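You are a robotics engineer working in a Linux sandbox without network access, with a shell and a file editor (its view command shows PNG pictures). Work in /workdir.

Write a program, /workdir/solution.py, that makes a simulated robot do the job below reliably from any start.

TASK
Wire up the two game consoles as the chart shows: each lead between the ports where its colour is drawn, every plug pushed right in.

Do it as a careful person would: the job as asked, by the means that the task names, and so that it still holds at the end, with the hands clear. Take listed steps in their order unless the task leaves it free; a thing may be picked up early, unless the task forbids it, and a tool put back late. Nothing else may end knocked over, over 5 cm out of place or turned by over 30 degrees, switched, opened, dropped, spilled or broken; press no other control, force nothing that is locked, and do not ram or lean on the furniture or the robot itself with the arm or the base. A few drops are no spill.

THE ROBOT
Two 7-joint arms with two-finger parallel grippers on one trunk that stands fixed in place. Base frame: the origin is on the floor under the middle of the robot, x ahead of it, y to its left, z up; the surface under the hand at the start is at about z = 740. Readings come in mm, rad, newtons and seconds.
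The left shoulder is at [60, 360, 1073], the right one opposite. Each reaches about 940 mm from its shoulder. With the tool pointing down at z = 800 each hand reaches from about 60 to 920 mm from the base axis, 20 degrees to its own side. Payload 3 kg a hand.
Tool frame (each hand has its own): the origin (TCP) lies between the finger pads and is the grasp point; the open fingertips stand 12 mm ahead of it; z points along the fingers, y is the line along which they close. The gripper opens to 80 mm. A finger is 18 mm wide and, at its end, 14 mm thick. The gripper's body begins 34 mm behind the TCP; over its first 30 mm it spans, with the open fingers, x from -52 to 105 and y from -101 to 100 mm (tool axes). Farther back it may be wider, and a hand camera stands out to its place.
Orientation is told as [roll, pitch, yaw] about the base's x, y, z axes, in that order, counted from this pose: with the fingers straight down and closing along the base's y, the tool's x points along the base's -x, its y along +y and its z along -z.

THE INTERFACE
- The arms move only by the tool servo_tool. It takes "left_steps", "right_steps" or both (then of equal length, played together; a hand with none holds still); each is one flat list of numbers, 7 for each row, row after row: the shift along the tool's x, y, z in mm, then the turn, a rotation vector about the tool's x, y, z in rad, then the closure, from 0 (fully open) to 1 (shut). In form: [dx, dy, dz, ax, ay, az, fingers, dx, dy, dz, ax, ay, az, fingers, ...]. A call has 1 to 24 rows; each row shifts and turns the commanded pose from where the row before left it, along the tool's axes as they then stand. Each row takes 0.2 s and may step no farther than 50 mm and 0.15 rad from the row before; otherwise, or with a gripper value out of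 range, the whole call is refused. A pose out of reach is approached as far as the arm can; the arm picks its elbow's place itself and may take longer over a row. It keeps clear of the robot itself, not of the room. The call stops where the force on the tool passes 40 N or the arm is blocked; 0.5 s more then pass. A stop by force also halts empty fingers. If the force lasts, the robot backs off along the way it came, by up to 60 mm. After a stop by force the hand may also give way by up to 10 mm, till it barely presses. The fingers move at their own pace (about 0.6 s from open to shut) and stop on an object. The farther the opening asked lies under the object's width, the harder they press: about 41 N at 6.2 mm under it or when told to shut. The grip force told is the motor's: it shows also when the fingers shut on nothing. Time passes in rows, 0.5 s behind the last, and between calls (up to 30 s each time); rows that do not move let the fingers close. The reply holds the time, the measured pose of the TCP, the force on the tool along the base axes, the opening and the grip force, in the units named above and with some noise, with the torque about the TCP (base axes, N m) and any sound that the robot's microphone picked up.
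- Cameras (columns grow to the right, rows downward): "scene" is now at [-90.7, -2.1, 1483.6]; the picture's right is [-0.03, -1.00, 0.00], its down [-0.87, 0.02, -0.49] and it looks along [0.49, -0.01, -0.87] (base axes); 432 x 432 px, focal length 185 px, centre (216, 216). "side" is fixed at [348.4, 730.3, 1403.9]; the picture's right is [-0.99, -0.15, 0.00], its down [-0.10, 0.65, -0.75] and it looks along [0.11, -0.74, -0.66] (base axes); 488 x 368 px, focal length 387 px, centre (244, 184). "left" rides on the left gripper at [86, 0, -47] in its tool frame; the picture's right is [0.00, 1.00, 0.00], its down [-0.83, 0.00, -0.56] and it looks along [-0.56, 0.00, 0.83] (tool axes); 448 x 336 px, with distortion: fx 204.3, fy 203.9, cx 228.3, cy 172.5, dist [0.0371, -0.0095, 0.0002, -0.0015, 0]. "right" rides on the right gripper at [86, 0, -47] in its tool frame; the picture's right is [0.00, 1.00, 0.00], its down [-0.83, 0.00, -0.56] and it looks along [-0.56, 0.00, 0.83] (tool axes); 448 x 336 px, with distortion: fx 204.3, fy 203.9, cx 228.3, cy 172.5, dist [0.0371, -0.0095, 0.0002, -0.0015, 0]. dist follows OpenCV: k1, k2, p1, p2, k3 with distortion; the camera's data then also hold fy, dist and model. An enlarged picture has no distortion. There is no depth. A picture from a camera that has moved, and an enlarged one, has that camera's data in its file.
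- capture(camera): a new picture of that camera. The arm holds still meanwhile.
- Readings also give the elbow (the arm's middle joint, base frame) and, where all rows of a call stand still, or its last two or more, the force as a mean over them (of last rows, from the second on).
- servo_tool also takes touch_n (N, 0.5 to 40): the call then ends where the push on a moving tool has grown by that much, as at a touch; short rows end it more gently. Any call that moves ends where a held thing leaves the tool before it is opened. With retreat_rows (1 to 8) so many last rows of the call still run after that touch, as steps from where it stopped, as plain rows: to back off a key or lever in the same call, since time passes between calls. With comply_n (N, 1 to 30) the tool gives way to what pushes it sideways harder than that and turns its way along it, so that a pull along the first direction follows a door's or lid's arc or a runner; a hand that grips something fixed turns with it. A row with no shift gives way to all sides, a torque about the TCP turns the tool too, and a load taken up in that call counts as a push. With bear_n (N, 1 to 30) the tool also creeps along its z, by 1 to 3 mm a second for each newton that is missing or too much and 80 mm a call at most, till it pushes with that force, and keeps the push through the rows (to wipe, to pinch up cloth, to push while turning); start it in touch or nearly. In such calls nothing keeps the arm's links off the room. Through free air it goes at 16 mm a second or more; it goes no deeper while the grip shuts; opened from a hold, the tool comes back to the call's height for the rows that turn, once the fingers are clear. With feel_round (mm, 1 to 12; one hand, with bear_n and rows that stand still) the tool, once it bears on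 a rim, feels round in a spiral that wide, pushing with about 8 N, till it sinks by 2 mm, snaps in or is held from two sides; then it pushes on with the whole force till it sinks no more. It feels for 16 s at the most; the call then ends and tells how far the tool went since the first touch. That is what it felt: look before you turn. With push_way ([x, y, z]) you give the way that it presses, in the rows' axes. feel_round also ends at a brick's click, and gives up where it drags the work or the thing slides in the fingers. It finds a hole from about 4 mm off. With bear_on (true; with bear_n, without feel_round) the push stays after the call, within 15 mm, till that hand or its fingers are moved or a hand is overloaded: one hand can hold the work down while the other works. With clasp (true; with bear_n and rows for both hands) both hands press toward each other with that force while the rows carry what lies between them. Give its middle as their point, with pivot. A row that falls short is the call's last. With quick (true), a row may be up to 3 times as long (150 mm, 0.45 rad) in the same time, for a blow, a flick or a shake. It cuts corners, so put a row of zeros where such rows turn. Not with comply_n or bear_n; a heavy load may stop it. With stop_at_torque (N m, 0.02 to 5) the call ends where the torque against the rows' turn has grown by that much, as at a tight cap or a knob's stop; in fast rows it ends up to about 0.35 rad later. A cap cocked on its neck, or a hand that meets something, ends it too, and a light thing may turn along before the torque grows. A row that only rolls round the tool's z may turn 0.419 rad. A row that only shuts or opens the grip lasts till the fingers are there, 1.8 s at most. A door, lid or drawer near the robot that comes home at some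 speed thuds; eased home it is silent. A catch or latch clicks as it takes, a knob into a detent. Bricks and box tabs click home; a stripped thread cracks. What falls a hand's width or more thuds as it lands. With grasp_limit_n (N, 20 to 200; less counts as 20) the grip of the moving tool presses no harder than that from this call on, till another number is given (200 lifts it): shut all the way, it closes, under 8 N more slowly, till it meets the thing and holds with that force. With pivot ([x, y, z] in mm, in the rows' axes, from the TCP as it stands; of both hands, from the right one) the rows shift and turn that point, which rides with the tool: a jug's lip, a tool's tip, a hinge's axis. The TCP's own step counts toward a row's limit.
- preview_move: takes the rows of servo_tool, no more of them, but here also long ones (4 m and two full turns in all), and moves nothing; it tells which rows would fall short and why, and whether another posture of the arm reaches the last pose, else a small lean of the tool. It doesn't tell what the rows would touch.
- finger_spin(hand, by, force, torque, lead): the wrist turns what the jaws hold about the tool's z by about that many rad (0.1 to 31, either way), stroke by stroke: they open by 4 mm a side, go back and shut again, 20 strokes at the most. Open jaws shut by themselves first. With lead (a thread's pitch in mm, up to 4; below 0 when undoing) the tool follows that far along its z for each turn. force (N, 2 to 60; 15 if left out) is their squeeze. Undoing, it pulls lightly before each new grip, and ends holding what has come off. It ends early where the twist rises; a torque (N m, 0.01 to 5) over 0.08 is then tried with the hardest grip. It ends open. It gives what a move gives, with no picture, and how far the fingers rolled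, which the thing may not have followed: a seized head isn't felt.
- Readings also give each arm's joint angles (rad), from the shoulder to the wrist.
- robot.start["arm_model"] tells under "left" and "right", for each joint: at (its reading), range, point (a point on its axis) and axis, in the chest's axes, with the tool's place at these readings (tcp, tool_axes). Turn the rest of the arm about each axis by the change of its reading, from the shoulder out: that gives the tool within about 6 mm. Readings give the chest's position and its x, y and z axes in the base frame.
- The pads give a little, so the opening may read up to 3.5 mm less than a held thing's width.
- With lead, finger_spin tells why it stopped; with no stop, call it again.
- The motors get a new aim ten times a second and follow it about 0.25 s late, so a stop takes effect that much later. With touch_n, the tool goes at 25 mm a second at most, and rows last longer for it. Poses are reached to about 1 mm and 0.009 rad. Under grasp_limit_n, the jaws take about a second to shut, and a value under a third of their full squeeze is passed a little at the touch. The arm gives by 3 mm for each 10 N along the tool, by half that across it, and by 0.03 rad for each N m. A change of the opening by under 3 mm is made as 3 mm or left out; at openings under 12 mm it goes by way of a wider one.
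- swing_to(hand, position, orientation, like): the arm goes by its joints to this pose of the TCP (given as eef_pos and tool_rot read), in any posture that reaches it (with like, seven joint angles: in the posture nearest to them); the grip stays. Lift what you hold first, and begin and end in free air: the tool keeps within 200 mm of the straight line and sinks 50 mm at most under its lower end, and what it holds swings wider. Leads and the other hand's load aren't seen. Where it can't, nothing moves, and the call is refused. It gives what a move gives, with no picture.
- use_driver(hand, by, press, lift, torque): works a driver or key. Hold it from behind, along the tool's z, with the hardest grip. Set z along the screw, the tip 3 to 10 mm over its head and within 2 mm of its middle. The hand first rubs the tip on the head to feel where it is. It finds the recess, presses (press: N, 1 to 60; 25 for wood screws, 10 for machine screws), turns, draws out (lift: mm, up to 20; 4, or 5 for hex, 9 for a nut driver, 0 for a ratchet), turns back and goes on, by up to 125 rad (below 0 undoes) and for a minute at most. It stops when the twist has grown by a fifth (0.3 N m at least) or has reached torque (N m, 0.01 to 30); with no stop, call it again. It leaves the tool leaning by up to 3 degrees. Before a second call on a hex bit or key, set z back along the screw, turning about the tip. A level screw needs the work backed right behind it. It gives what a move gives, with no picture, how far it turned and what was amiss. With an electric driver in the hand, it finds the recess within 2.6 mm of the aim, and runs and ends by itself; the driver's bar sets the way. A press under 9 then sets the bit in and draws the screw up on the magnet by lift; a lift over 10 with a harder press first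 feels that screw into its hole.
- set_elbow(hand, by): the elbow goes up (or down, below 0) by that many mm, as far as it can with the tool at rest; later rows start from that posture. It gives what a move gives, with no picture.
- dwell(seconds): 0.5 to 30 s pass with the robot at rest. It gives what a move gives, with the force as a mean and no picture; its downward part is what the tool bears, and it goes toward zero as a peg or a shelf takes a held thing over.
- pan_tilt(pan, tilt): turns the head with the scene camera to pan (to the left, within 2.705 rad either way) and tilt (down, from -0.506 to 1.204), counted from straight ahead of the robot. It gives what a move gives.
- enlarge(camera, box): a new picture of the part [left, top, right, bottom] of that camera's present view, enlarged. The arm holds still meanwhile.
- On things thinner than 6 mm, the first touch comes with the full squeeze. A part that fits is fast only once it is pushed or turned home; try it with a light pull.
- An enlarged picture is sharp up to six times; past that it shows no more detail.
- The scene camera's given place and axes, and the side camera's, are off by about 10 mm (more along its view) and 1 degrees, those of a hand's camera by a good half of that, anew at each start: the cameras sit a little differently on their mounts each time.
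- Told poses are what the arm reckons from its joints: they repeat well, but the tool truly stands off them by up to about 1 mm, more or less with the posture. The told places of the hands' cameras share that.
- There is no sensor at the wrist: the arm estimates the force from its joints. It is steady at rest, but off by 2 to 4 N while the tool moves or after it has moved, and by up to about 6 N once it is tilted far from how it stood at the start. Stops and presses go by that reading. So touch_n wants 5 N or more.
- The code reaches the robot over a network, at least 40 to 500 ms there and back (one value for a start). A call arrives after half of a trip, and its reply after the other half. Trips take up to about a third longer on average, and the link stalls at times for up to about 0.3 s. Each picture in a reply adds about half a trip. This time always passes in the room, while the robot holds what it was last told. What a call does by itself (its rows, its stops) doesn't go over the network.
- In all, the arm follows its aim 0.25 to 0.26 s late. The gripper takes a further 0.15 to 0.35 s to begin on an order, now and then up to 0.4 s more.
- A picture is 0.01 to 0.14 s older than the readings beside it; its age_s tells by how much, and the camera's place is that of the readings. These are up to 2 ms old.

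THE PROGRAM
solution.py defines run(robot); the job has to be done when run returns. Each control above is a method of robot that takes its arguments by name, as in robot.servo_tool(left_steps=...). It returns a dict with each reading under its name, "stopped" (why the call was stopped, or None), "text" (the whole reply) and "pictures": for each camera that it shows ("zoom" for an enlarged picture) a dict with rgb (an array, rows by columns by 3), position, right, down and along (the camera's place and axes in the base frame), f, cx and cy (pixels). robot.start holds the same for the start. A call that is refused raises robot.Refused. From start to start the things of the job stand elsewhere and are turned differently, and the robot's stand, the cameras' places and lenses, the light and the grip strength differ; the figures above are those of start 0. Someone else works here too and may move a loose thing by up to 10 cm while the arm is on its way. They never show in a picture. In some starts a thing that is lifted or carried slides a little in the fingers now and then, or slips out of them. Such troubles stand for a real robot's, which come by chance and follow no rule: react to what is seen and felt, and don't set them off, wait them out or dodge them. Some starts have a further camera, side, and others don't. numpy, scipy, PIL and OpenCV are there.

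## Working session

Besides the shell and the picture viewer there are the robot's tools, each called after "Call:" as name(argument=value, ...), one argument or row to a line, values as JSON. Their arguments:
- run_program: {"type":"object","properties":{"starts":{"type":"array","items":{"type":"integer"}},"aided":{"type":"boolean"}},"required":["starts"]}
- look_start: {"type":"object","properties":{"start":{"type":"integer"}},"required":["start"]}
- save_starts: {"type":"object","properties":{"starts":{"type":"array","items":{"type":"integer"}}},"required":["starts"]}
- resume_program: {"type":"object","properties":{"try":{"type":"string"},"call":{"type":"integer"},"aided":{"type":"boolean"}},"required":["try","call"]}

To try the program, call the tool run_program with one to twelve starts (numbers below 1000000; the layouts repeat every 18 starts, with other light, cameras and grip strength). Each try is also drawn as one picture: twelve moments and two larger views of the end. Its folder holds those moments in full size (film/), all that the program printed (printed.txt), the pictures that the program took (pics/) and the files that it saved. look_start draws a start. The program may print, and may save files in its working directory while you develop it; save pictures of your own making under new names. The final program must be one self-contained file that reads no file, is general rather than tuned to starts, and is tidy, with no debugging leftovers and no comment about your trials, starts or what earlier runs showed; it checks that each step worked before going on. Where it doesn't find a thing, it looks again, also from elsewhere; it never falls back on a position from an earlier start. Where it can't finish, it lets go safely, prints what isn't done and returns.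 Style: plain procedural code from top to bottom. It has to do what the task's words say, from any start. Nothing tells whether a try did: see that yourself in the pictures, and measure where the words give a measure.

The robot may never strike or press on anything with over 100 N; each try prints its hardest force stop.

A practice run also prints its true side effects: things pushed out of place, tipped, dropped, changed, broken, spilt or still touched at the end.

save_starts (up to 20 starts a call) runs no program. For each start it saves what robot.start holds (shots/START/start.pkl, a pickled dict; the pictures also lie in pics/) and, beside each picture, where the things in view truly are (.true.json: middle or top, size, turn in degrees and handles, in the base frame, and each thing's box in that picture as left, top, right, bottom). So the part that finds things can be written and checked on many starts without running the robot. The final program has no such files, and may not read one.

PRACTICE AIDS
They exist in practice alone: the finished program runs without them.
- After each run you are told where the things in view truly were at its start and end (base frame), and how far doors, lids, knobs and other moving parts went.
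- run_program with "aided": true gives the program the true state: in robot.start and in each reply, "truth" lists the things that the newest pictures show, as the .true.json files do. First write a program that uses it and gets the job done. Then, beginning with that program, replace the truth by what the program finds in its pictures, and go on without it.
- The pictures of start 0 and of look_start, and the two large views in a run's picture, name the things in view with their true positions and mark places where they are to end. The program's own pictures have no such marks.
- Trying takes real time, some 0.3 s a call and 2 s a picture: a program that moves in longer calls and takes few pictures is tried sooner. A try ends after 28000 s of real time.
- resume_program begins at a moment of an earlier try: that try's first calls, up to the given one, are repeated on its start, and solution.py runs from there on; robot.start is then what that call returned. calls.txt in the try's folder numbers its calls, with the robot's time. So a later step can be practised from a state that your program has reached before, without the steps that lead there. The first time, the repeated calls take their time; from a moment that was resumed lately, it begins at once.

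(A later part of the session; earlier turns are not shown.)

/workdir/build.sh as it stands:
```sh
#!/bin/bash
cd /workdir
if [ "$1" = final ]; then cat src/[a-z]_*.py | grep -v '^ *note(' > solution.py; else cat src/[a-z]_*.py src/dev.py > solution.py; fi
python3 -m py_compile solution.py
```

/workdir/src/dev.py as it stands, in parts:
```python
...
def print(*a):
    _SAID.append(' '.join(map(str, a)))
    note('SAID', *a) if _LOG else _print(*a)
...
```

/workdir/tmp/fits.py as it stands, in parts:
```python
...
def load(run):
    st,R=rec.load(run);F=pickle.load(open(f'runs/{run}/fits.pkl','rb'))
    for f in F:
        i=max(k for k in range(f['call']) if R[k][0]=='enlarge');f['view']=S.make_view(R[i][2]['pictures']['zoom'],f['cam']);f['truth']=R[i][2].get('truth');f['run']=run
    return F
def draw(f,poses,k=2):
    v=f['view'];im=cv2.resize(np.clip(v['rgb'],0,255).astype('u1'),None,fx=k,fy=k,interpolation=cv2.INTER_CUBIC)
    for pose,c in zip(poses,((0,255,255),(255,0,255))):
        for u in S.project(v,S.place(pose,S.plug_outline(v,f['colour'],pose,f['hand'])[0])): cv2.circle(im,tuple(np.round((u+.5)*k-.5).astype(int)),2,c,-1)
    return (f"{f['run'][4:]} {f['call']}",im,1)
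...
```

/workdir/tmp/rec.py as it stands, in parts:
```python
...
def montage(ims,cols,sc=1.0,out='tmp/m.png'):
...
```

```bash
cd /workdir && cat src/d_pics.py src/e_calib.py src/f_dev.py
```

```text
# ---------------------------------------------------------------- pictures

def project(view, points):
    local = place(inv(view["pose"]), points)
    return local[..., :2] / np.maximum(local[..., 2:], 1.0) * view["f"] + view["centre"]


def sample(image, pixels):
    flat = np.asarray(pixels, np.float32).reshape(-1, 2)
    padded = np.vstack([flat, np.zeros((-len(flat) % 1024, 2), np.float32)]).reshape(-1, 1024, 2)
    values = cv2.remap(image, padded, None, cv2.INTER_LINEAR, borderMode=cv2.BORDER_REPLICATE)
    return values.reshape(-1, *image.shape[2:])[:len(flat)].reshape(pixels.shape[:-1] + image.shape[2:])


def in_view(view, pixels):
    return ((pixels > 2) & (pixels < np.array(view["rgb"].shape[1::-1]) - 3)).all(-1)


def make_view(picture, pose=None):
    """A picture with its colour cast taken out, and its camera."""
    if pose is None:
        pose = np.eye(4)
        pose[:3] = np.transpose([picture[key] for key in ("right", "down", "along", "position")])
    rgb = picture["rgb"].astype(np.float32) + 1
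    tint = rgb / rgb.mean(2, keepdims=True)
    plain = (np.ptp(tint, axis=2) < 0.3) & (rgb.mean(2) > 40)
    if plain.any():
        rgb /= np.median(tint[plain], axis=0)
    return {"pose": pose, "f": picture["f"], "centre": np.array([picture["cx"], picture["cy"]]) - 0.5,
            "rgb": rgb, "light": np.log(rgb.mean(2) + 10)}


def enlarge(robot, camera, view, points):
    """An undistorted picture that just holds the points, or the whole view without any."""
    size = np.array(view["rgb"].shape[1::-1], float)
    middle, half = size / 2, size / 2
    if points is not None:
        pixels = project(view, points)
        half = size / 2 * np.clip((np.ptp(pixels, axis=0) / size).max() * 1.08, 1 / 6, 1)
        middle = np.clip((pixels.min(0) + pixels.max(0)) / 2, half, size - half)
    box = [float(value) for value in (*(middle - half), *(middle + half))]
    return robot.enlarge(camera=camera, box=box)["pictures"]["zoom"]


def look(arm, points=None):
    pose = tool(arm) @ arm["mount"]
    return make_view(enlarge(arm["robot"], arm["side"], dict(arm["lens"], pose=pose), points), pose)


def outward_normals(view, points, along, outward):
    """Pixels of points on an edge, and the edge's normals in the picture."""
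    pixels = project(view, points)
    normals = unit(project(view, points + 0.1 * along) - pixels)[:, ::-1] * [1, -1]
    sides = ((project(view, points + 0.1 * outward) - pixels) * normals).sum(1, keepdims=True)
    return pixels, normals * np.sign(sides)


def change_of(inner, outer):
    """The rise from one set of samples to another, or for colour samples how far they differ."""
    return norm(outer - inner, axis=-1) if inner.ndim == 3 else outer - inner


def find_edges(image, pixels, normals, reach):
    """Where the image rises most steeply along each normal, and by how much."""
    steps = span(max(reach, 1.5) + 1.5, 0.5)
    line = pixels[:, None] + steps[:, None] * normals[:, None]
    beside = (normals[:, ::-1] * [1, -1])[:, None]
    profile = np.mean([sample(image, line + k * beside) for k in (-1, 0, 1)], axis=0)
    rise = change_of(profile[:, :-4], profile[:, 4:])
    best = rise[:, 1:-1].argmax(1) + 1
    before, peak, after = (rise[np.arange(len(best)), best + k] for k in (-1, 0, 1))
    fine = np.clip(0.5 * (before - after) / np.minimum(before - 2 * peak + after, -1e-6), -1, 1)
    return pixels + (steps[2:-2][best] + 0.5 * fine)[:, None] * normals, peak


def edge_errors(view, points, edges, normals):
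    return ((project(view, points) - edges) * normals).sum(1)


def seen_from(view, pose):
    return dict(view, pose=inv(pose) @ view["pose"])


def sample_moved(view, image, pose, points, changes):
    """For each small change of a pose, what an image shows at points that ride with it."""
    turns = Rotation.from_euler("xyz", changes[:, 3:]).as_matrix()
    return sample(image, project(seen_from(view, pose), points @ turns.transpose(0, 2, 1) + changes[:, None, :3]))


def contrasts(view, image, pose, outline, changes, gap):
    """For each small change of a pose, how much the image rises across each outline point."""
    points, _, outward = outline
    return change_of(*(sample_moved(view, image, pose, points + k * outward, changes) for k in (-gap, gap)))


def fit_outline(view, image, pose, start, outline_at, slack, reaches, least_rise):
    """Change a pose, beginning with the change start, so that its outline lies on edges.

    slack is the likely error of each of the pose's six values. Gives the fitted pose
    and the share of the outline that the picture bears out.
    """
    scale = view["f"] / norm(pose[:3, 3] - view["pose"][:3, 3])
    grain = max(0.12 * scale, 0.4)
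    slack = np.array(slack, float)
    change = np.array(start, float)
    for reach in reaches:
        points, along, outward = outline_at(pose @ frame(*change))
        pixels, normals = outward_normals(seen_from(view, pose @ frame(*change)), points, along, outward)
        edges, rise = find_edges(image, pixels, normals, reach * scale)
        good = in_view(view, pixels) & (rise > least_rise)

        def errors(change):
            return edge_errors(seen_from(view, pose @ frame(*change)), points, edges, normals) / grain

        for _ in range(4):
            error = errors(change)
            slopes = np.transpose([errors(change + 0.01 * step) - error for step in np.diag(slack)]) / 0.01
            weighted = slopes.T * (good * 8 / len(points) / (1 + (error * grain / (0.4 * reach * scale)) ** 2))
            pull = weighted @ error + change / np.maximum(slack, 1e-9)
            change -= slack * np.linalg.solve(weighted @ slopes + np.eye(6), pull * (slack > 0))
    return pose @ frame(*change), np.mean(good & (abs(errors(change)) < 2.5))


def colour_share(rgb, colour):
    """How much of a lead's colour each pixel has, from 0 to 1."""
    wanted = np.array(LEADS[colour][2], np.float32)
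    wanted = wanted / wanted.mean() - 1
    mean = rgb.mean(-1, keepdims=True)
    tint = (rgb - mean) / (mean + 8)
    along = tint @ wanted / (wanted @ wanted)
    across = norm(tint - along[..., None] * wanted, axis=-1) / norm(wanted)
    return np.clip((along - 2 * across) / 0.5, 0, 1)


# ---------------------------------------------------------------- hand cameras

def pad_borders(opening):
    """Points, directions and outward sides of the borders between dark pads and light fingers."""
    borders = []
    for side in (1, -1):
        borders += [[(9, side * (opening / 2 + 9.4), z), (0, 0, 1), (0, side, 0)] for z in np.linspace(-3, 9, 14)]
        borders += [[(x, side * (opening / 2 + 8.0), -4.8), (1, 0, 0), (0, side, 0)] for x in np.linspace(-7, 7.5, 14)]
    return np.array(borders, float).transpose(1, 0, 2)


def finger_view(arm, mount, points):
    view = make_view(enlarge(arm["robot"], arm["side"], dict(arm["lens"], pose=mount), points), mount)
    return view, pad_borders(float(read(arm, "gripper_width")))


def calibrate(arm):
    """Find how the camera really sits on the hand from what it sees of the fingers."""
    told = arm["mount"]
    set_opening(arm, 80)
    view, (points, _, outward) = finger_view(arm, told, None)
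    shifts = grid(span(16, 1), span(16, 1), span(34, 2))
    shifted = points[::2] - (shifts @ told[:3, :3].T)[:, None]
    light, dark = (sample(view["light"], project(view, shifted + k * outward[::2])) for k in (1.5, -1.5))
    contrast = np.minimum(light - dark, 1).reshape(len(shifts), 4, -1).mean(2)
    change = np.r_[shifts[(contrast.min(1) + contrast.mean(1)).argmax()], 0, 0, 0]

    around = grid([-12, 12], [-12, 12], [-8, 14])
    shots = [finger_view(arm, told @ frame(*change), around + [0, y, 0]) for y in (47, -47)]
    set_opening(arm, 20)
    shots.append(finger_view(arm, told @ frame(*change), around * [1, 2.3, 1]))
    set_opening(arm, 80)

    for reach in (3, 1.5, 0.6, 0.3):
        seen = []
        for view, (points, along, outward) in shots:
            view["pose"] = told @ frame(*change)
            pixels, normals = outward_normals(view, points, along, outward)
            edges, rise = find_edges(view["rgb"].mean(2), pixels, normals, reach * view["f"] / 100)
            good = in_view(view, pixels) & (rise > 8)
            seen.append((view, points[good], edges[good], normals[good]))

        def errors(change):
            mount = told @ frame(*change)
            return np.concatenate([edge_errors(dict(view, pose=mount), *rest) for view, *rest in seen]
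                                  + [10 * change[3:]])

        fit = least_squares(errors, change, loss="soft_l1", f_scale=0.5, x_scale=[1, 1, 1, 0.01, 0.01, 0.01])
        change = fit.x
    note("calib", arm["side"], change * [1, 1, 1, 100, 100, 100], len(fit.fun), np.median(abs(fit.fun)))
    if len(fit.fun) < 80 or np.median(abs(fit.fun)) > 1.0:
        raise Trouble(f"the {arm['side']} camera does not show the fingers clearly")
    arm["mount"] = told @ frame(*change)


def new_arm(robot, side):
    arm = {"robot": robot, "side": side, "reading": robot.start, "opening": 80.0, "held": None, "parked": False,
           "rest": hand_frame(430, 400 if side == "left" else -400, 1060),
           "lens": make_view(robot.start["pictures"][side])}
    arm["mount"] = inv(tool(arm)) @ arm["lens"]["pose"]
    return arm


# ---------------------------------------------------------------- devices and chart

def find_switch(view):
    """The foot of the switch: a long dark front right behind bare table."""
    xs, ys = np.arange(380, 900, 2.0), np.arange(-360, 300, 2.0)
    light = sample(view["light"], project(view, grid(xs, ys, [TABLE]))).reshape(len(xs), len(ys))
    pattern = np.zeros((21, 125), np.float32)
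    pattern[:10], pattern[11:] = 1 / 1250, -1 / 1250
    score = cv2.matchTemplate(light, pattern, cv2.TM_CCORR)
    row, column = np.unravel_index(score.argmax(), score.shape)
    note("switch", xs[row + 10], ys[column + 62], score.max())
    if score.max() < 0.5:
        raise Trouble("the video switch was not found")
    return xs[row + 10], ys[column + 62]


def lay_out(x, y):
    """The devices at their rough places beside the switch, and all their ports from left to right."""
    devices, ports = [], []
    for name, offset, size, sockets in DEVICES:
        device = {"name": name, "size": np.array(size, float), "pose": frame(x, y + offset, TABLE), "ports": []}
        for label, beside in sockets:
            device["ports"].append({"name": f"{name} {label}", "device": device, "beside": beside,
                                    "kind": {"AUDIO": "jack", "LINK": "link"}.get(label, "video"),
                                    "plugged": False, "home": False, "pressed": 0, "false spots": []})
        devices.append(device)
        ports += device["ports"]
    return devices, ports


def port_pose(port):
    return port["device"]["pose"] @ frame(0, port["beside"], PORT_HEIGHT)


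def socket_outline(kind):
    wide, high = SOCKETS[kind]
    if kind == "jack":
        angles = np.linspace(0, 2 * np.pi, 24, endpoint=False)
        outward = np.c_[0 * angles, np.cos(angles), np.sin(angles)]
        points = wide * outward
    else:
        points = np.vstack([grid([0], np.linspace(-0.8, 0.8, 8) * wide, [-high, high]),
                            grid([0], [-wide, wide], np.linspace(-0.55, 0.55, 6) * high)])
        outward = np.sign(points) * (abs(points) == [1, wide, high])
    return points, np.cross([1, 0, 0], outward), outward


def find_front(view, device):
    """Put a device's front on the dark line along its foot."""
    changes = grid(span(45, 1), [0], [0], [0], [0], span(0.4, 0.01))
    plugs = [port["beside"] for port in device["ports"] if port["plugged"]]
    points = grid([0], np.linspace(-1, 1, 60) * (0.42 if plugs else 0.3) * device["size"][1], [0])
    eye = place(inv(device["pose"]), view["pose"][:3, 3])
    for beside in plugs:
        points = points[abs(points[:, 1] + (eye[1] - points[:, 1]) * PORT_HEIGHT / eye[2] - beside) > 13]
    outline = points, 0 * points + [0, 1, 0], 0 * points + [-1, 0, 0]
    score = np.clip(contrasts(view, view["light"], device["pose"], outline, changes, 1.2), 0, 0.5).mean(1)
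    pose, share = fit_outline(view, view["light"], device["pose"], changes[score.argmax()], lambda _: outline,
                              [30, 0, 0, 0, 0, 0.3], (1.5, 1), 0.1)
    pose = pose @ frame(-UNDERCUT)
    note("front", device["name"], pose[:2, 3], heading(pose), score.max(), share)
    if score.max() < 0.2 or share < 0.5:
        raise Trouble(f"the front of the {device['name']} was not found")
    return pose


def find_ports(view, front, ports, reach, least_score):
    """Shift a device's front till the outlines of its empty ports lie on dark holes in light rims."""
    changes = grid([0], span(reach, 0.5), span(4.8, 0.4), [0], [0], [0])
    score = 0
    for port in ports:
        points, along, outward = socket_outline(port["kind"])
        rise = contrasts(view, view["light"], front @ frame(0, port["beside"], PORT_HEIGHT),
                         (points - 0.4 * outward, along, outward), changes, 0.8)
        score += np.clip(rise, -0.3, 0.3).mean(1) / len(ports)
    _, beside, above = changes[score.argmax(), :3]
    rival = score[abs(changes[:, 1] - beside) > 12].max(initial=0)
    note("ports", ports[0]["name"], beside, above, score.max(), rival)
    if score.max() < max(least_score, 1.15 * rival):
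        raise Trouble(f"the {ports[0]['name']} port was not found")
    sight = place(inv(front), view["pose"][:3, 3]) - [0, beside, PORT_HEIGHT]
    return front @ frame(*(np.array([0, beside, above]) - sight * above / sight[2]))


def lettering(view, front, device, changes):
    """For each small change of a device's front, the pattern seen where the names of its ports stand."""
    names = [sample_moved(view, view["light"], front, grid([0], port["beside"] + span(21, 1), np.arange(45, 60)), changes)
             for port in device["ports"]]
    return unit(np.hstack([name - name.mean(1, keepdims=True) for name in names]))


def follow_lettering(view, front, device, reach):
    """Shift a device's front till its lettering is seen as it was before any plug hid a port."""
    for changes in (grid(np.arange(-9, 5, 1.5), span(reach, 1), [0], [0], [0], span(0.04, 0.02)),
                    grid(span(1.5, 0.25), span(1, 0.25), [0], [0], [0], span(0.015, 0.005))):
        likeness = lettering(view, front, device, changes) @ device["lettering"]
        front = front @ frame(*changes[(likeness - abs(changes[:, 5])).argmax()])
    note("lettering", device["name"], front[:2, 3], heading(front), likeness.max())
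    if likeness.max() < 0.6:
        raise Trouble(f"the lettering of the {device['name']} was not found")
    return front


def fit_port(view, port):
    """A port's pose, from close by."""
    pose, outline = port_pose(port), socket_outline(port["kind"])
    changes = grid([0], span(5, 0.25), span(4, 0.25), [0], [0], [0])
    score = np.clip(contrasts(view, view["light"], pose, outline, changes, 0.35), -0.3, 0.5).mean(1)
    pose, share = fit_outline(view, view["light"], pose, changes[score.argmax()], lambda _: outline,
                              [0, 3, 3, 0, 0, 0], (0.4, 0.3), 0.08)
    note("port", port["name"], (inv(port_pose(port)) @ pose)[:3, 3], pose[:3, 3], score.max(), share)
    if share < 0.6:
        raise Trouble(f"the {port['name']} port is not where it was")
    return pose


def read_chart(view, x, y):
    """The colours drawn at the ten ports, from left to right."""
    ys, zs = np.arange(y + 560, y - 260, -1.0), np.arange(1150, 850, -1.0)
    pixels = project(view, grid([x + 300], ys, zs))
    rgb = (sample(view["rgb"], pixels) * in_view(view, pixels)[:, None]).reshape(len(ys), len(zs), 3)
    legs = []
    for colour in (colour for colour in LEADS if colour != "white"):
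        mask = (colour_share(rgb, colour) > 0.6).astype(np.uint8)
        mask = cv2.morphologyEx(mask, cv2.MORPH_OPEN, np.ones((5, 18), np.uint8))
        count, labels, stats, _ = cv2.connectedComponentsWithStats(mask)
        if count < 3:
            raise Trouble(f"the chart's {colour} lead was not made out")
        for label in 1 + np.argsort(-stats[1:, cv2.CC_STAT_AREA])[:2]:
            across, down = np.nonzero(labels == label)
            legs.append((across[down < down.min() + 20].mean(), colour))
    legs.sort()
    places = [across for across, _ in legs]
    misfit, slots = min((np.polyfit(CHART_SLOTS[list(slots)], places, 2, full=True)[1][0], slots)
                        for slots in itertools.combinations(range(10), 8))
    colours = ["white"] * 10
    for slot, (_, colour) in zip(slots, legs):
        colours[slot] = colour
    note("chart", colours, misfit)
    if misfit > 60:
        raise Trouble("the chart was not made out")
    return colours
```

```bash
cd /workdir && grep -vE '  push|in port|eased|lined' runs/021_start42/log.txt | cut -c1-210 | sed -n 1,110p
```

```text
[9] calib left [-6.53  1.5   2.86  0.07  0.27  0.82] 115 0.11
[18] calib right [-1.14  0.27  4.38 -1.21  0.04  0.19] 115 0.24
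[21] switch 728.00 -40.00 0.91
[25] chart ['yellow', 'green', 'green', 'blue', 'blue', 'yellow', 'red', 'white', 'white', 'red'] 1.79
[27] front speaker [ 722.49 -428.01] 0.01 0.50 1.00
[27] ports speaker AUDIO -2.00 -0.40 0.30 0.02
[29] front monitor [ 723.82 -266.  ] -0.00 0.50 1.00
[29] ports monitor VIDEO 0.00 -0.40 0.30 0.03
[31] front switch [724.26 -39.99] -0.00 0.50 1.00
[31] ports switch IN 1 0.50 0.00 0.30 0.05
[34] front cream console [724.19 177.  ] -0.00 0.50 1.00
[34] ports cream console LINK -2.50 -0.40 0.30 0.04
[36] front grey console [724.36 350.01] -0.00 0.50 1.00
[36] ports grey console VIDEO -6.00 0.00 0.30 0.03
[36] ===== grey console LINK green left 0
[38] front grey console [724.01 344.  ] -0.00 0.50 1.00
[38] ports grey console VIDEO 0.50 -0.40 0.30 0.05
[40] loose green [654.26 286.7 ] 0.00 0.98
[40] loose green [656.26 187.7 ] 0.00 0.96
[43] hover green [652.58 287.31] 0.02 [-1.67  0.6 ] 1.00 spot [661.5  332.49]
[44] grip 0.10 0.29 29.00 [-17.52   0.    10.74] True
[47] closed 17.3 22.8 0.26 [-0.7 -0.3  0.8]
[51] held green [-0.2   0.09 -0.76] [-0.    0.03  0.4 ] 1.00 lack 0 roll 0.00
[51] port grey console LINK [0.   0.22 0.12] [723.5  309.71 773.42] 0.50 0.93
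[63] heard: snap
[68] front grey console [724.48 344.48] 0.00 0.50 1.00
[68] lettering grey console [723.73 344.73] 0.00 0.98
[68] ===== cream console LINK green left 0
[70] front cream console [723.43 174.5 ] -0.00 0.50 1.00
[70] ports cream console LINK 0.00 -0.40 0.30 0.04
[72] loose green [657.12 184.07] -0.39 0.97
[75] hover green [656.81 185.19] -0.38 [-0.71  0.92] 1.00 spot [667.08 239.62]
[76] grip 0.10 0.29 29.00 [-17.52   0.    10.74] True
[79] closed 17.3 23.3 -0.14 [-0.2 -0.1  0.6]
[83] held green [ 0.23 -0.02 -0.47] [ 0.    0.01 -0.08] 1.00 lack 0 roll 0.00
[83] port cream console LINK [-0.    0.34 -0.06] [723.01 209.82 773.24] 0.50 0.93
[96] heard: snap
[101] front cream console [724.3  174.49] -0.01 0.50 1.00
[101] lettering cream console [723.54 174.01] -0.00 0.98
[101] ===== cream console VIDEO blue left 0
[103] front cream console [723.47 174.01] -0.00 0.50 1.00
[103] lettering cream console [722.97 174.26] -0.00 0.99
[105] loose blue [610.75 132.8 ] 0.26 0.96
[105] loose blue [632.13  39.88] 0.13 0.92
[108] hover blue [609.37 130.99] 0.22 [-1.8 -1.4] 1.00 spot [665.86 139.43]
[109] grip 0.10 0.29 32.00 [-17.57   0.    10.24] True
[112] closed 20.3 22.7 0.16 [-1.7 -0.9  0.4]
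[116] held blue [ 0.19  0.01 -0.61] [ 0.   -0.08  0.15] 1.00 lack 0 roll 0.00
[116] port cream console VIDEO [0.   0.66 0.04] [722.86 139.93 773.34] 0.50 0.89
[130] heard: snap
[135] front cream console [724.94 174.24] 0.00 0.50 1.00
[135] lettering cream console [724.19 173.99] 0.00 0.97
[135] ===== switch IN 1 blue left 0
[137] front switch [723.86 -39.5 ] 0.00 0.50 1.00
[137] ports switch IN 1 -0.50 0.00 0.30 0.05
[139] loose blue [642.18  27.51] -0.52 0.96
[142] hover blue [641.74  26.89] -0.56 [-0.07 -0.76] 1.00 spot [661.81  86.98]
[143] grip 0.10 0.29 32.00 [-17.57   0.    10.24] True
[146] closed 20.3 23.0 0.46 [-0.2 -1.1  0.5]
[150] held blue [ 0.4  -0.01 -0.6 ] [ 0.   -0.05  0.08] 1.00 lack 0 roll 0.00
[150] port switch IN 1 [ 0.   -0.11 -0.2 ] [723.83  46.89 773.1 ] 0.50 0.96
[161] heard: snap
[166] front switch [723.9 -40. ] -0.00 0.46 0.93
[166] lettering switch [723.9 -40. ] -0.00 0.98
[167] ===== switch OUT white right 0
[169] front switch [723.51 -40.01] 0.00 0.47 0.96
[169] lettering switch [723.51 -39.51] 0.00 0.95
[171] loose white [ 625.68 -121.39] 0.26 0.95
[171] loose white [ 656.68 -227.39] 0.26 0.95
[171] loose white [652.68 -33.39] 0.26 0.71
[171] loose white [715.19 150.73] 0.00 0.71
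[174] hover white [ 623.1  -121.05] 0.29 [-2.41  0.99] 0.99 spot [ 680.84 -126.67]
[175] grip 0.20 0.40 32.00 [-17.29   0.    12.84] True
[178] closed 20.3 23.0 -0.15 [-0.1 -0.5  0.9]
[182] held white [ 0.75 -0.01 -0.84] [-0.    0.42  0.11] 1.00 lack 0 roll 0.00
[182] port switch OUT [ 0.   -0.32 -0.46] [ 723.84 -126.82  772.84] 0.50 1.00
[193] heard: snap
[198] front switch [723.52 -39.5 ] 0.00 0.41 0.89
[198] lettering switch [723.77 -39.75] 0.00 0.95
[198] ===== monitor VIDEO white right 0
[200] front monitor [ 723.65 -266.  ] -0.00 0.50 1.00
[200] ports monitor VIDEO -0.50 -0.80 0.30 0.05
[202] loose white [ 661.07 -231.29] -0.13 0.95
[202] loose white [578.19 -44.34] 3.14 0.77
[202] loose white [652.07 -39.38] 0.13 0.77
[202] loose white [721.07  54.71] -0.13 0.72
[205] hover white [ 655.68 -229.35] -0.10 [-5.59  1.22] 0.47 spot [ 660.61 -265.38]
[205] SAID At the monitor VIDEO: the white plug is not where it seemed to be.
[205] TROUBLE the white plug is not where it seemed to be
[206] ===== monitor VIDEO white right 1
[208] front monitor [ 724.39 -266.5 ] -0.00 0.50 1.00
[208] ports monitor VIDEO 0.50 -0.40 0.30 0.04
[210] loose white [ 661.07 -231.44] -0.13 0.95
[210] loose white [584.19 -44.49] 3.14 0.79
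[210] loose white [654.07 -39.53] 0.13 0.75
[210] loose white [719.07  55.56] -0.13 0.73
[212] loose white [ 661.07 -230.91] -0.13 0.96
[212] loose white [651.07 -37.99] 0.13 0.81
[212] loose white [577.19 -42.95] 3.14 0.77
[212] loose white [427.15 -25.82] -1.44 0.73
[215] hover white [643.37 -38.38] 0.06 [-7.68  0.62] 0.46 spot [ 683.94 -237.91]
[215] SAID At the monitor VIDEO: the white plug is not where it seemed to be.
[215] TROUBLE the white plug is not where it seemed to be
[216] ===== monitor VIDEO white right 2
[219] front monitor [ 723.68 -266.02] 0.00 0.50 1.00
[219] ports monitor VIDEO 0.00 -0.80 0.30 0.03
[221] loose white [ 661.07 -231.12] -0.13 0.96
[221] loose white [579.19 -43.16] 3.14 0.79
[221] loose white [652.07 -39.21] 0.13 0.79
[221] loose white [722.07  55.88] -0.13 0.74
```

```bash
cd /workdir && cat tmp/sh.py tmp/fits.py; grep -vE '  push|in port|eased|lined|front |ports |lettering' runs/021_start42/log.txt | cut -c1-190 | sed -n 78,200p
```

```text
import sys; sys.path[:0]=['/workdir','/workdir/tmp']
import rec
# sh.py cols scale run:call ...
ims=[];C={}
for a in sys.argv[3:]:
    run,c=a.split(':')
    if run not in C: C[run]=rec.load(run)[1]
    for c in c.split(','):
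        n,kw,r=C[run][int(c)-1]
        ims.append((run+' '+c,list(r['pictures'].values())[0]['rgb'],kw.get('camera')!='scene'))
rec.montage(ims,int(sys.argv[1]),float(sys.argv[2]))
import sys; sys.path[:0]=['/workdir','/workdir/tmp']
import solution as S,rec,pickle,cv2,numpy as np
def load(run):
    st,R=rec.load(run);F=pickle.load(open(f'runs/{run}/fits.pkl','rb'))
    for f in F:
        i=max(k for k in range(f['call']) if R[k][0]=='enlarge');f['view']=S.make_view(R[i][2]['pictures']['zoom'],f['cam']);f['truth']=R[i][2].get('truth');f['run']=run
    return F
def draw(f,poses,k=2):
    v=f['view'];im=cv2.resize(np.clip(v['rgb'],0,255).astype('u1'),None,fx=k,fy=k,interpolation=cv2.INTER_CUBIC)
    for pose,c in zip(poses,((0,255,255),(255,0,255))):
        for u in S.project(v,S.place(pose,S.plug_outline(v,f['colour'],pose,f['hand'])[0])): cv2.circle(im,tuple(np.round((u+.5)*k-.5).astype(int)),2,c,-1)
    return (f"{f['run'][4:]} {f['call']}",im,1)
if __name__=='__main__':
    F=load(sys.argv[1]);calls=[int(a) for a in sys.argv[3:]]
    rec.montage([draw(f,[f['pose'],f['out'][0]]) for f in F if f['call'] in calls],int(sys.argv[2]),.5)
[223] loose white [428.15 -27.75] -1.44 0.74
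[225] loose white [ 661.07 -231.03] -0.13 0.94
[225] loose white [649.07 -39.12] 0.13 0.82
[225] loose white [716.19  58.93] 0.00 0.79
[225] loose white [574.19 -44.07] 3.14 0.74
[227] loose white [ 662.07 -230.23] -0.13 0.96
[227] loose white [713.19 154.72] 0.00 0.80
[227] loose white [652.68 -33.39] 0.26 0.77
[227] loose white [580.19 -41.28] 3.14 0.74
[230] hover white [711.9  147.18] 0.01 [-1.3  -7.54] 0.60 spot [ 645.66 -266.35]
[231] grip 0.20 2.73 32.00 [-16.64   0.    16.07] False
[232] off 11.45 [ 0.71  1.19 -0.02  0.95 -0.16  0.85  0.79]
[233] STOPPED servo_tool stopped in row 2 (right hand): the force on the tool passed its limit at 44 N (the readings are from after the stop); the commanded pose is now the measured one
[233] SAID At the monitor VIDEO: the right hand was stopped: stopped in row 2 (right hand): the force on the tool passed its limit at 44 N (the readings are from after the stop); the command
[233] TROUBLE the right hand was stopped: stopped in row 2 (right hand): the force on the tool passed its limit at 44 N (the readings are from after the stop); the commanded pose is now the 
[234] ===== monitor VIDEO white right 3
[239] loose white [ 661.07 -231.63] -0.13 0.95
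[239] loose white [652.19 -42.68] 0.00 0.79
[239] loose white [577.19 -43.68] 3.14 0.77
[239] loose white [721.68  52.44] -0.26 0.71
[241] loose white [ 661.07 -230.37] -0.13 0.96
[241] loose white [652.07 -38.46] 0.13 0.80
[241] loose white [578.19 -43.41] 3.14 0.75
[241] loose white [428.15 -26.29] -1.44 0.74
[243] loose white [ 662.07 -230.98] -0.13 0.94
[243] loose white [716.19  58.98] 0.00 0.83
[243] loose white [650.07 -39.07] 0.13 0.82
[243] loose white [577.19 -43.02] 3.14 0.73
[246] hover white [713.01  54.99] 0.05 [-3.19 -3.99] 0.45 spot [ 660.87 -265.94]
[246] SAID At the monitor VIDEO: the white plug is not where it seemed to be.
[246] TROUBLE the white plug is not where it seemed to be
[248] ===== grey console VIDEO yellow left 0
[252] loose yellow [565.07 368.29] 0.13 0.96
[255] hover yellow [564.32 369.21] 0.18 [-0.62  1.01] 1.00 spot [660.02 379.74]
[256] grip 0.10 0.29 32.00 [-17.57   0.    10.24] True
[259] closed 20.3 23.3 0.06 [-0.7 -1.1  1.4]
[263] held yellow [ 0.08  0.05 -0.96] [ 0.   -0.08  0.33] 1.00 lack 0 roll 0.00
[263] port grey console VIDEO [ 0.   -0.11  0.08] [722.02 379.63 773.38] 0.47 0.93
[277] heard: snap
[283] ===== switch IN 2 yellow right 0
[287] loose yellow [635.07 -14.53] 0.13 0.96
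[290] hover yellow [633.4  -14.48] 0.18 [-1.65  0.27] 1.00 spot [691.04  -9.48]
[291] grip 0.10 0.61 32.00 [-17.24   0.    13.53] True
[294] closed 20.2 23.0 0.06 [-1.4  0.5 -0.7]
[298] held yellow [ 0.82 -0.01 -0.5 ] [ 0.   -0.88  0.09] 1.00 lack 0 roll 0.00
[298] port switch IN 2 [ 0.   -0.54 -0.65] [724.04 -10.04 772.65] 0.50 1.00
[310] heard: snap
[315] ===== switch AUDIO red right 0
[319] loose red [668.19 -54.34] 0.00 0.98
[322] hover red [664.48 -55.27] -0.05 [-3.72 -0.93] 0.91 spot [572.59 -87.83]
[323] grip 0.20 0.40 23.00 [-17.29   0.    12.84] True
[326] closed 10.7 23.4 -0.45 [-0.3  1.   0.1]
[330] held red [ 1.18  0.01 -1.08] [-0.    0.3   0.11] 0.96 lack 0 roll 0.00
[330] port switch AUDIO [ 0.   -0.19 -0.45] [723.59 -69.95 772.85] 0.50 1.00
[344] heard: snap
[349] ===== speaker AUDIO red right 0
[353] loose red [ 647.25 -414.22] 0.00 0.97
[353] loose red [ 577.25 -413.22] 3.14 0.56
[356] hover red [ 644.21 -415.08] -0.05 [-3.04 -0.86] 0.90 spot [ 661.54 -456.02]
[357] grip 0.50 0.77 23.00 [-18.69   0.    22.11] True
[360] closed 10.6 23.5 0.25 [-0.7  1.8  0.6]
[364] held red [ 2.02 -0.11 -1.04] [-0.   -0.1  -0.08] 0.96 lack 0 roll 0.00
[364] port speaker AUDIO [ 0.    0.3  -0.59] [ 723.53 -429.69  772.71] 0.50 1.00
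[383] heard: snap
[400] ===== monitor VIDEO white right 0
[404] loose white [ 660.39 -231.18] -0.13 0.96
[404] loose white [722.39 -38.18] -0.13 0.78
[404] loose white [720.51  56.78] 0.00 0.72
[404] loose white [715.51  25.78] 0.00 0.62
[406] loose white [ 661.39 -230.66] -0.13 0.96
[406] loose white [715.51  23.3 ] 0.00 0.76
[406] loose white [ 722.39 -437.74] 0.13 0.71
[406] loose white [719.39  53.34] -0.13 0.66
[408] loose white [ 662.39 -230.94] -0.13 0.95
[408] loose white [717.51  60.01] 0.00 0.81
[408] loose white [722.51 -34.99] 0.00 0.80
[408] loose white [ 721.51 -204.99] 0.00 0.70
[411] hover white [722.39 -34.19] 0.01 [-0.13  0.79] 0.60 spot [ 661.41 -264.69]
[412] grip 0.50 0.77 32.00 [-18.69   0.    22.11] True
[413] off 14.98 [ 0.83  0.85 -0.36  1.82 -0.05  0.07  0.68]
[414] STOPPED servo_tool stopped in row 2 (right hand): the force on the tool passed its limit at 49 N (the readings are from after the stop); the commanded pose is now the measured one
[414] SAID At the monitor VIDEO: the right hand was stopped: stopped in row 2 (right hand): the force on the tool passed its limit at 49 N (the readings are from after the stop); the command
[414] TROUBLE the right hand was stopped: stopped in row 2 (right hand): the force on the tool passed its limit at 49 N (the readings are from after the stop); the commanded pose is now the 
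[415] ===== monitor VIDEO white right 1
[419] loose white [ 660.39 -231.14] -0.13 0.96
[419] loose white [721.39 -38.14] -0.13 0.79
[419] loose white [717.39  53.86] -0.13 0.69
[419] loose white [716.51  23.82] 0.00 0.64
[421] loose white [ 661.39 -230.87] -0.13 0.95
[421] loose white [671.64  19.13] -3.01 0.77
[421] loose white [ 722.51 -438.91] 0.00 0.71
[421] loose white [723.39  87.05] 0.13 0.67
[423] loose white [ 661.39 -230.64] -0.13 0.96
[423] loose white [716.51  59.31] 0.00 0.81
[423] loose white [722.51 -35.69] 0.00 0.77
[423] loose white [716.51  24.31] 0.00 0.69
[425] loose white [ 660.39 -230.7 ] -0.13 0.96
[425] loose white [724.39  85.22] 0.13 0.73
[425] loose white [ 722.51 -440.74] 0.00 0.73
[425] loose white [712.51 150.26] 0.00 0.70
[428] hover white [722.62 -44.67] -0.15 [ 2.07 -6.31] 0.53 spot [ 661.17 -265.31]
[428] SAID At the monitor VIDEO: the white plug is not where it seemed to be.
[428] TROUBLE the white plug is not where it seemed to be
[429] ===== monitor VIDEO white right 2
[434] loose white [ 660.39 -230.56] -0.13 0.95
[434] loose white [721.39 -38.56] -0.13 0.80
[434] loose white [720.39  53.44] -0.13 0.69
[434] loose white [722.39 -69.56] -0.13 0.63
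[436] loose white [ 660.39 -230.96] -0.13 0.95
[436] loose white [ 722.39 -437.05] 0.13 0.70
[436] loose white [716.39  20.04] -0.13 0.69
[436] loose white [682.64  82.04] -3.01 0.65
[438] loose white [ 661.39 -231.41] -0.13 0.95
[438] loose white [722.51 -35.46] 0.00 0.82
[438] loose white [715.51  58.54] 0.00 0.78
[438] loose white [715.51  24.54] 0.00 0.76
[440] loose white [ 661.39 -230.56] -0.13 0.96
[440] loose white [ 722.51 -440.6 ] 0.00 0.75
[440] loose white [721.51  20.4 ] 0.00 0.71
[440] loose white [724.39  84.35] 0.13 0.70
[443] hover white [718.87  18.29] 0.13 [ 3.35 -6.25] 0.59 spot [ 661.78 -264.65]
[444] grip 0.50 0.77 32.00 [-18.69   0.    22.11] True
[445] off 15.97 [ 0.81  0.88 -0.3   1.72 -0.22  0.12  0.75]
```

```bash
cd /workdir && python3 tmp/sh.py 2 1.2 021_start42:202,205,215,174
```

```text
(no output)
```

View /workdir/tmp/m.png

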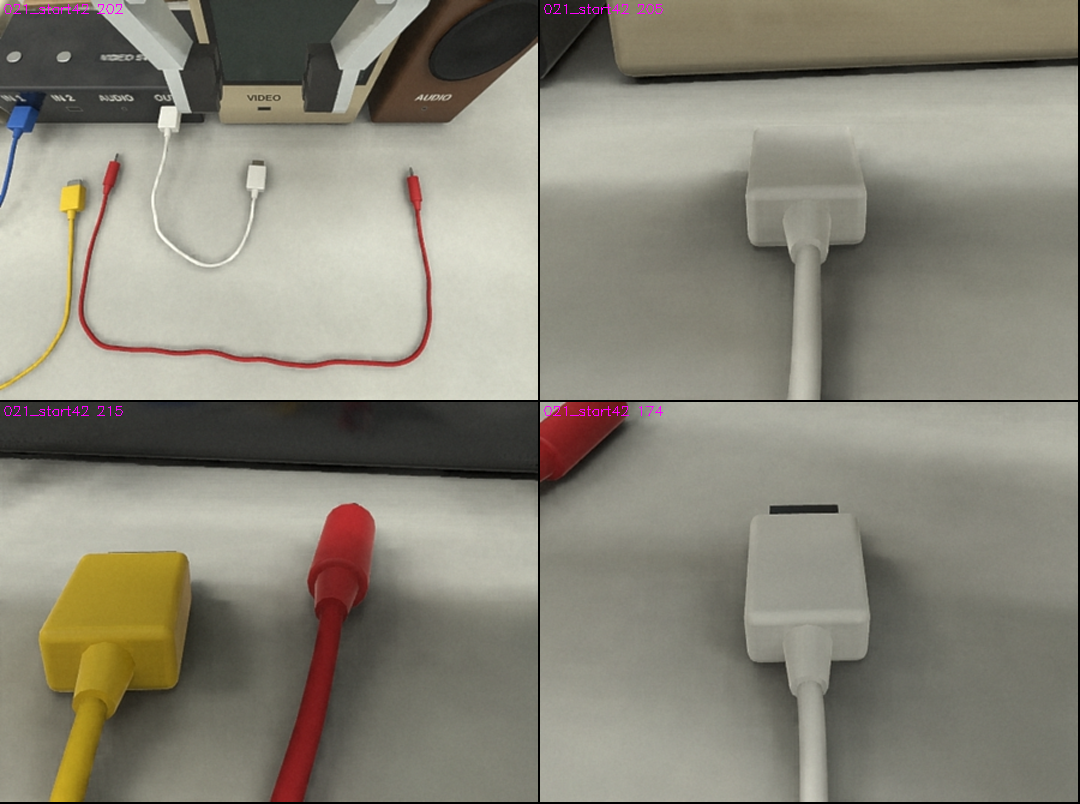

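```bash
cd /workdir && cat tmp/rec.py && ./build.sh && python3 - <<'E'
import sys; sys.path[:0]=['/workdir','/workdir/tmp']
import fits,rec
F=fits.load('021_start42')
rec.montage([fits.draw(f,[f['pose'],f['out'][0]]) for f in F if f['call'] in (205,230,411,443)],2,.6)
for f in F:
    if f['call']==205: print(f['truth'])
E
ls runs | wc -l; ls runs | tr '\n' ' '
```

```text
import pickle,sys,cv2,numpy as np
def load(run): return pickle.load(open(f'runs/{run}/rec.pkl','rb'))
def montage(ims,cols,sc=1.0,out='tmp/m.png'):
    o=[]
    for name,im,flip in ims:
        im=np.clip(im,0,255).astype('u1')
        if im.ndim==2: im=np.dstack([im]*3)
        im=im[...,::-1]
        if flip: im=im[::-1,::-1]
        im=cv2.resize(im.copy(),None,fx=sc,fy=sc,interpolation=cv2.INTER_CUBIC if sc>=1 else cv2.INTER_AREA)
        cv2.putText(im,name,(3,13),0,0.45,(255,0,255),1);o.append(im)
    H=max(i.shape[0] for i in o);W=max(i.shape[1] for i in o)
    o=[cv2.copyMakeBorder(i,0,H-i.shape[0]+2,0,W-i.shape[1]+2,0) for i in o]
    while len(o)%cols: o.append(o[0]*0)
    cv2.imwrite(out,np.vstack([np.hstack(o[i:i+cols]) for i in range(0,len(o),cols)]))
def views(run):
    sys.path.insert(0,'.')
    import solution as S,re
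    st,R=load(run)[:2];out={}
    class Rb: start=st
    arms={h:S.new_arm(Rb,h) for h in('left','right')}
    for l in open(f'runs/{run}/log.txt'):
        m=re.search(r'calib (\w+) \[(.*?)\]',l)
        if m: arms[m[1]]['mount']=arms[m[1]]['mount']@S.frame(*(np.array(m[2].split(),float)/[1,1,1,100,100,100]))
    for i,(n,kw,r) in enumerate(R):
        if isinstance(r,str): continue
        if 'left_eef_pos' in r:
            for a in arms.values(): a['reading']=r
        if n=='enlarge':
            c=kw['camera'];out[i+1]=S.make_view(r['pictures']['zoom'],S.tool(arms[c])@arms[c]['mount'] if c in arms else None)
            out[i+1]['truth']=r.get('truth');out[i+1]['cam']=c
            if c in arms: out[i+1]['tool']=S.tool(arms[c])
    return out
if __name__=='__main__':
    # rec.py run cols scale first last
    st,R=load(sys.argv[1]);a,b=int(sys.argv[4]),int(sys.argv[5])
    montage([(str(i+1),list(r['pictures'].values())[0]['rgb'],kw.get('camera')!='scene') for i,(n,kw,r) in enumerate(R) if a<=i+1<=b and n in('enlarge','capture')],int(sys.argv[2]),float(sys.argv[3]))
[{'name': 'yellow lead', 'centre': [448.0, 150.0, 740.0], 'corners': [[399.0, 323.0, 740.0], [462.0, -29.0, 742.0], [597.0, -21.0, 746.0], [528.0, 363.0, 746.0]], 'top_z': 746.0}, {'name': 'yellow plug', 'centre': [550.0, 367.0, 746.0], 'size': [21.0, 12.0, 49.0], 'yaw': -80.0, 'tilt': 90, 'foot_top_z': [740.0, 752.0]}, {'name': 'yellow plug', 'centre': [620.0, -17.0, 746.0], 'size': [21.0, 12.0, 49.0], 'yaw': -80.0, 'tilt': 90, 'foot_top_z': [740.0, 752.0]}, {'name': 'green lead', 'centre': [626.0, 260.0, 763.0], 'corners': [[599.0, 299.0, 757.0], [595.0, 229.0, 756.0], [687.0, 210.0, 773.0], [686.0, 311.0, 774.0]], 'top_z': 774.0}, {'name': 'green plug', 'centre': [709.0, 310.0, 774.0], 'size': [18.0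, 11.0, 49.0], 'yaw': -90.0, 'tilt': 91, 'foot_top_z': [768.0, 780.0]}, {'name': 'green plug', 'centre': [710.0, 210.0, 774.0], 'size': [18.0, 11.0, 49.0], 'yaw': -90.0, 'tilt': 91, 'foot_top_z': [768.0, 780.0]}, {'name': 'blue lead', 'centre': [627.0, 94.0, 763.0], 'corners': [[595.0, 122.0, 757.0], [593.0, 59.0, 756.0], [687.0, 47.0, 773.0], [688.0, 140.0, 774.0]], 'top_z': 774.0}, {'name': 'blue plug', 'centre': [710.0, 140.0, 774.0], 'size': [21.0, 12.0, 49.0], 'yaw': -90.0, 'tilt': 90, 'foot_top_z': [768.0, 780.0]}, {'name': 'blue plug', 'centre': [709.0, 47.0, 774.0], 'size': [21.0, 12.0, 49.0], 'yaw': -90.0, 'tilt': 91, 'foot_top_z': [767.0, 780.0]}, {'name': 'red lead', 'centre': [503.0, -226.0, 742.0], 'corners': [[466.0, -384.0, 742.0], [608.0, -412.0, 746.0], [628.0, -53.0, 746.0], [487.0, -62.0, 742.0]], 'top_z': 746.0}, {'name': 'red plug', 'centre': [653.0, -54.0, 746.0], 'size': [12.0, 12.0, 54.0], 'yaw': -93.0, 'tilt': 90, 'foot_top_z': [740.0, 752.0]}, {'name': 'red plug', 'centre': [633.0, -414.0, 746.0], 'size': [12.0, 12.0, 54.0], 'yaw': -93.0, 'tilt': 90, 'foot_top_z': [740.0, 752.0]}, {'name': 'white lead', 'centre': [596.0, -161.0, 753.0], 'corners': [[546.0, -187.0, 743.0], [623.0, -226.0, 746.0], [687.0, -127.0, 774.0], [606.0, -118.0, 759.0]], 'top_z': 774.0}, {'name': 'white plug', 'centre': [709.0, -127.0, 774.0], 'size': [21.0, 12.0, 49.0], 'yaw': -90.0, 'tilt': 90, 'foot_top_z': [768.0, 780.0]}, {'name': 'white plug', 'centre': [645.0, -228.0, 746.0], 'size': [21.0, 12.0, 49.0], 'yaw': -95.0, 'tilt': 90, 'foot_top_z': [740.0, 752.0]}, {'name': 'small monitor', 'centre': [825.0, -268.0, 841.0], 'size': [176.0, 200.0, 202.0], 'yaw': -90.0, 'tilt': 0, 'foot_top_z': [740.0, 942.0]}]
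64
002_start0 003_start7 004_start2 004_start4 004_start9 005_start2 005_start4 005_start9 006_start4 007_start4 008_start12 008_start2 008_start9 009_start4 010_start0 010_start16 010_start9 011_start13 012_start14 013_start4 014_start0 014_start16 014_start4 014_start9 015_start1 015_start10 015_start13 015_start17 015_start18 015_start2 015_start3 015_start5 015_start6 015_start7 015_start8 015_start9 016_start9 017_start1 017_start11 017_start12 017_start14 017_start15 017_start19 017_start21 017_start22 017_start27 017_start31 017_start34 017_start36 018_start14 019_start14 020_start1 021_start1 021_start14 021_start37 021_start38 021_start39 021_start41 021_start42 021_start43 021_start44 021_start45 021_start46 021_start53 
```

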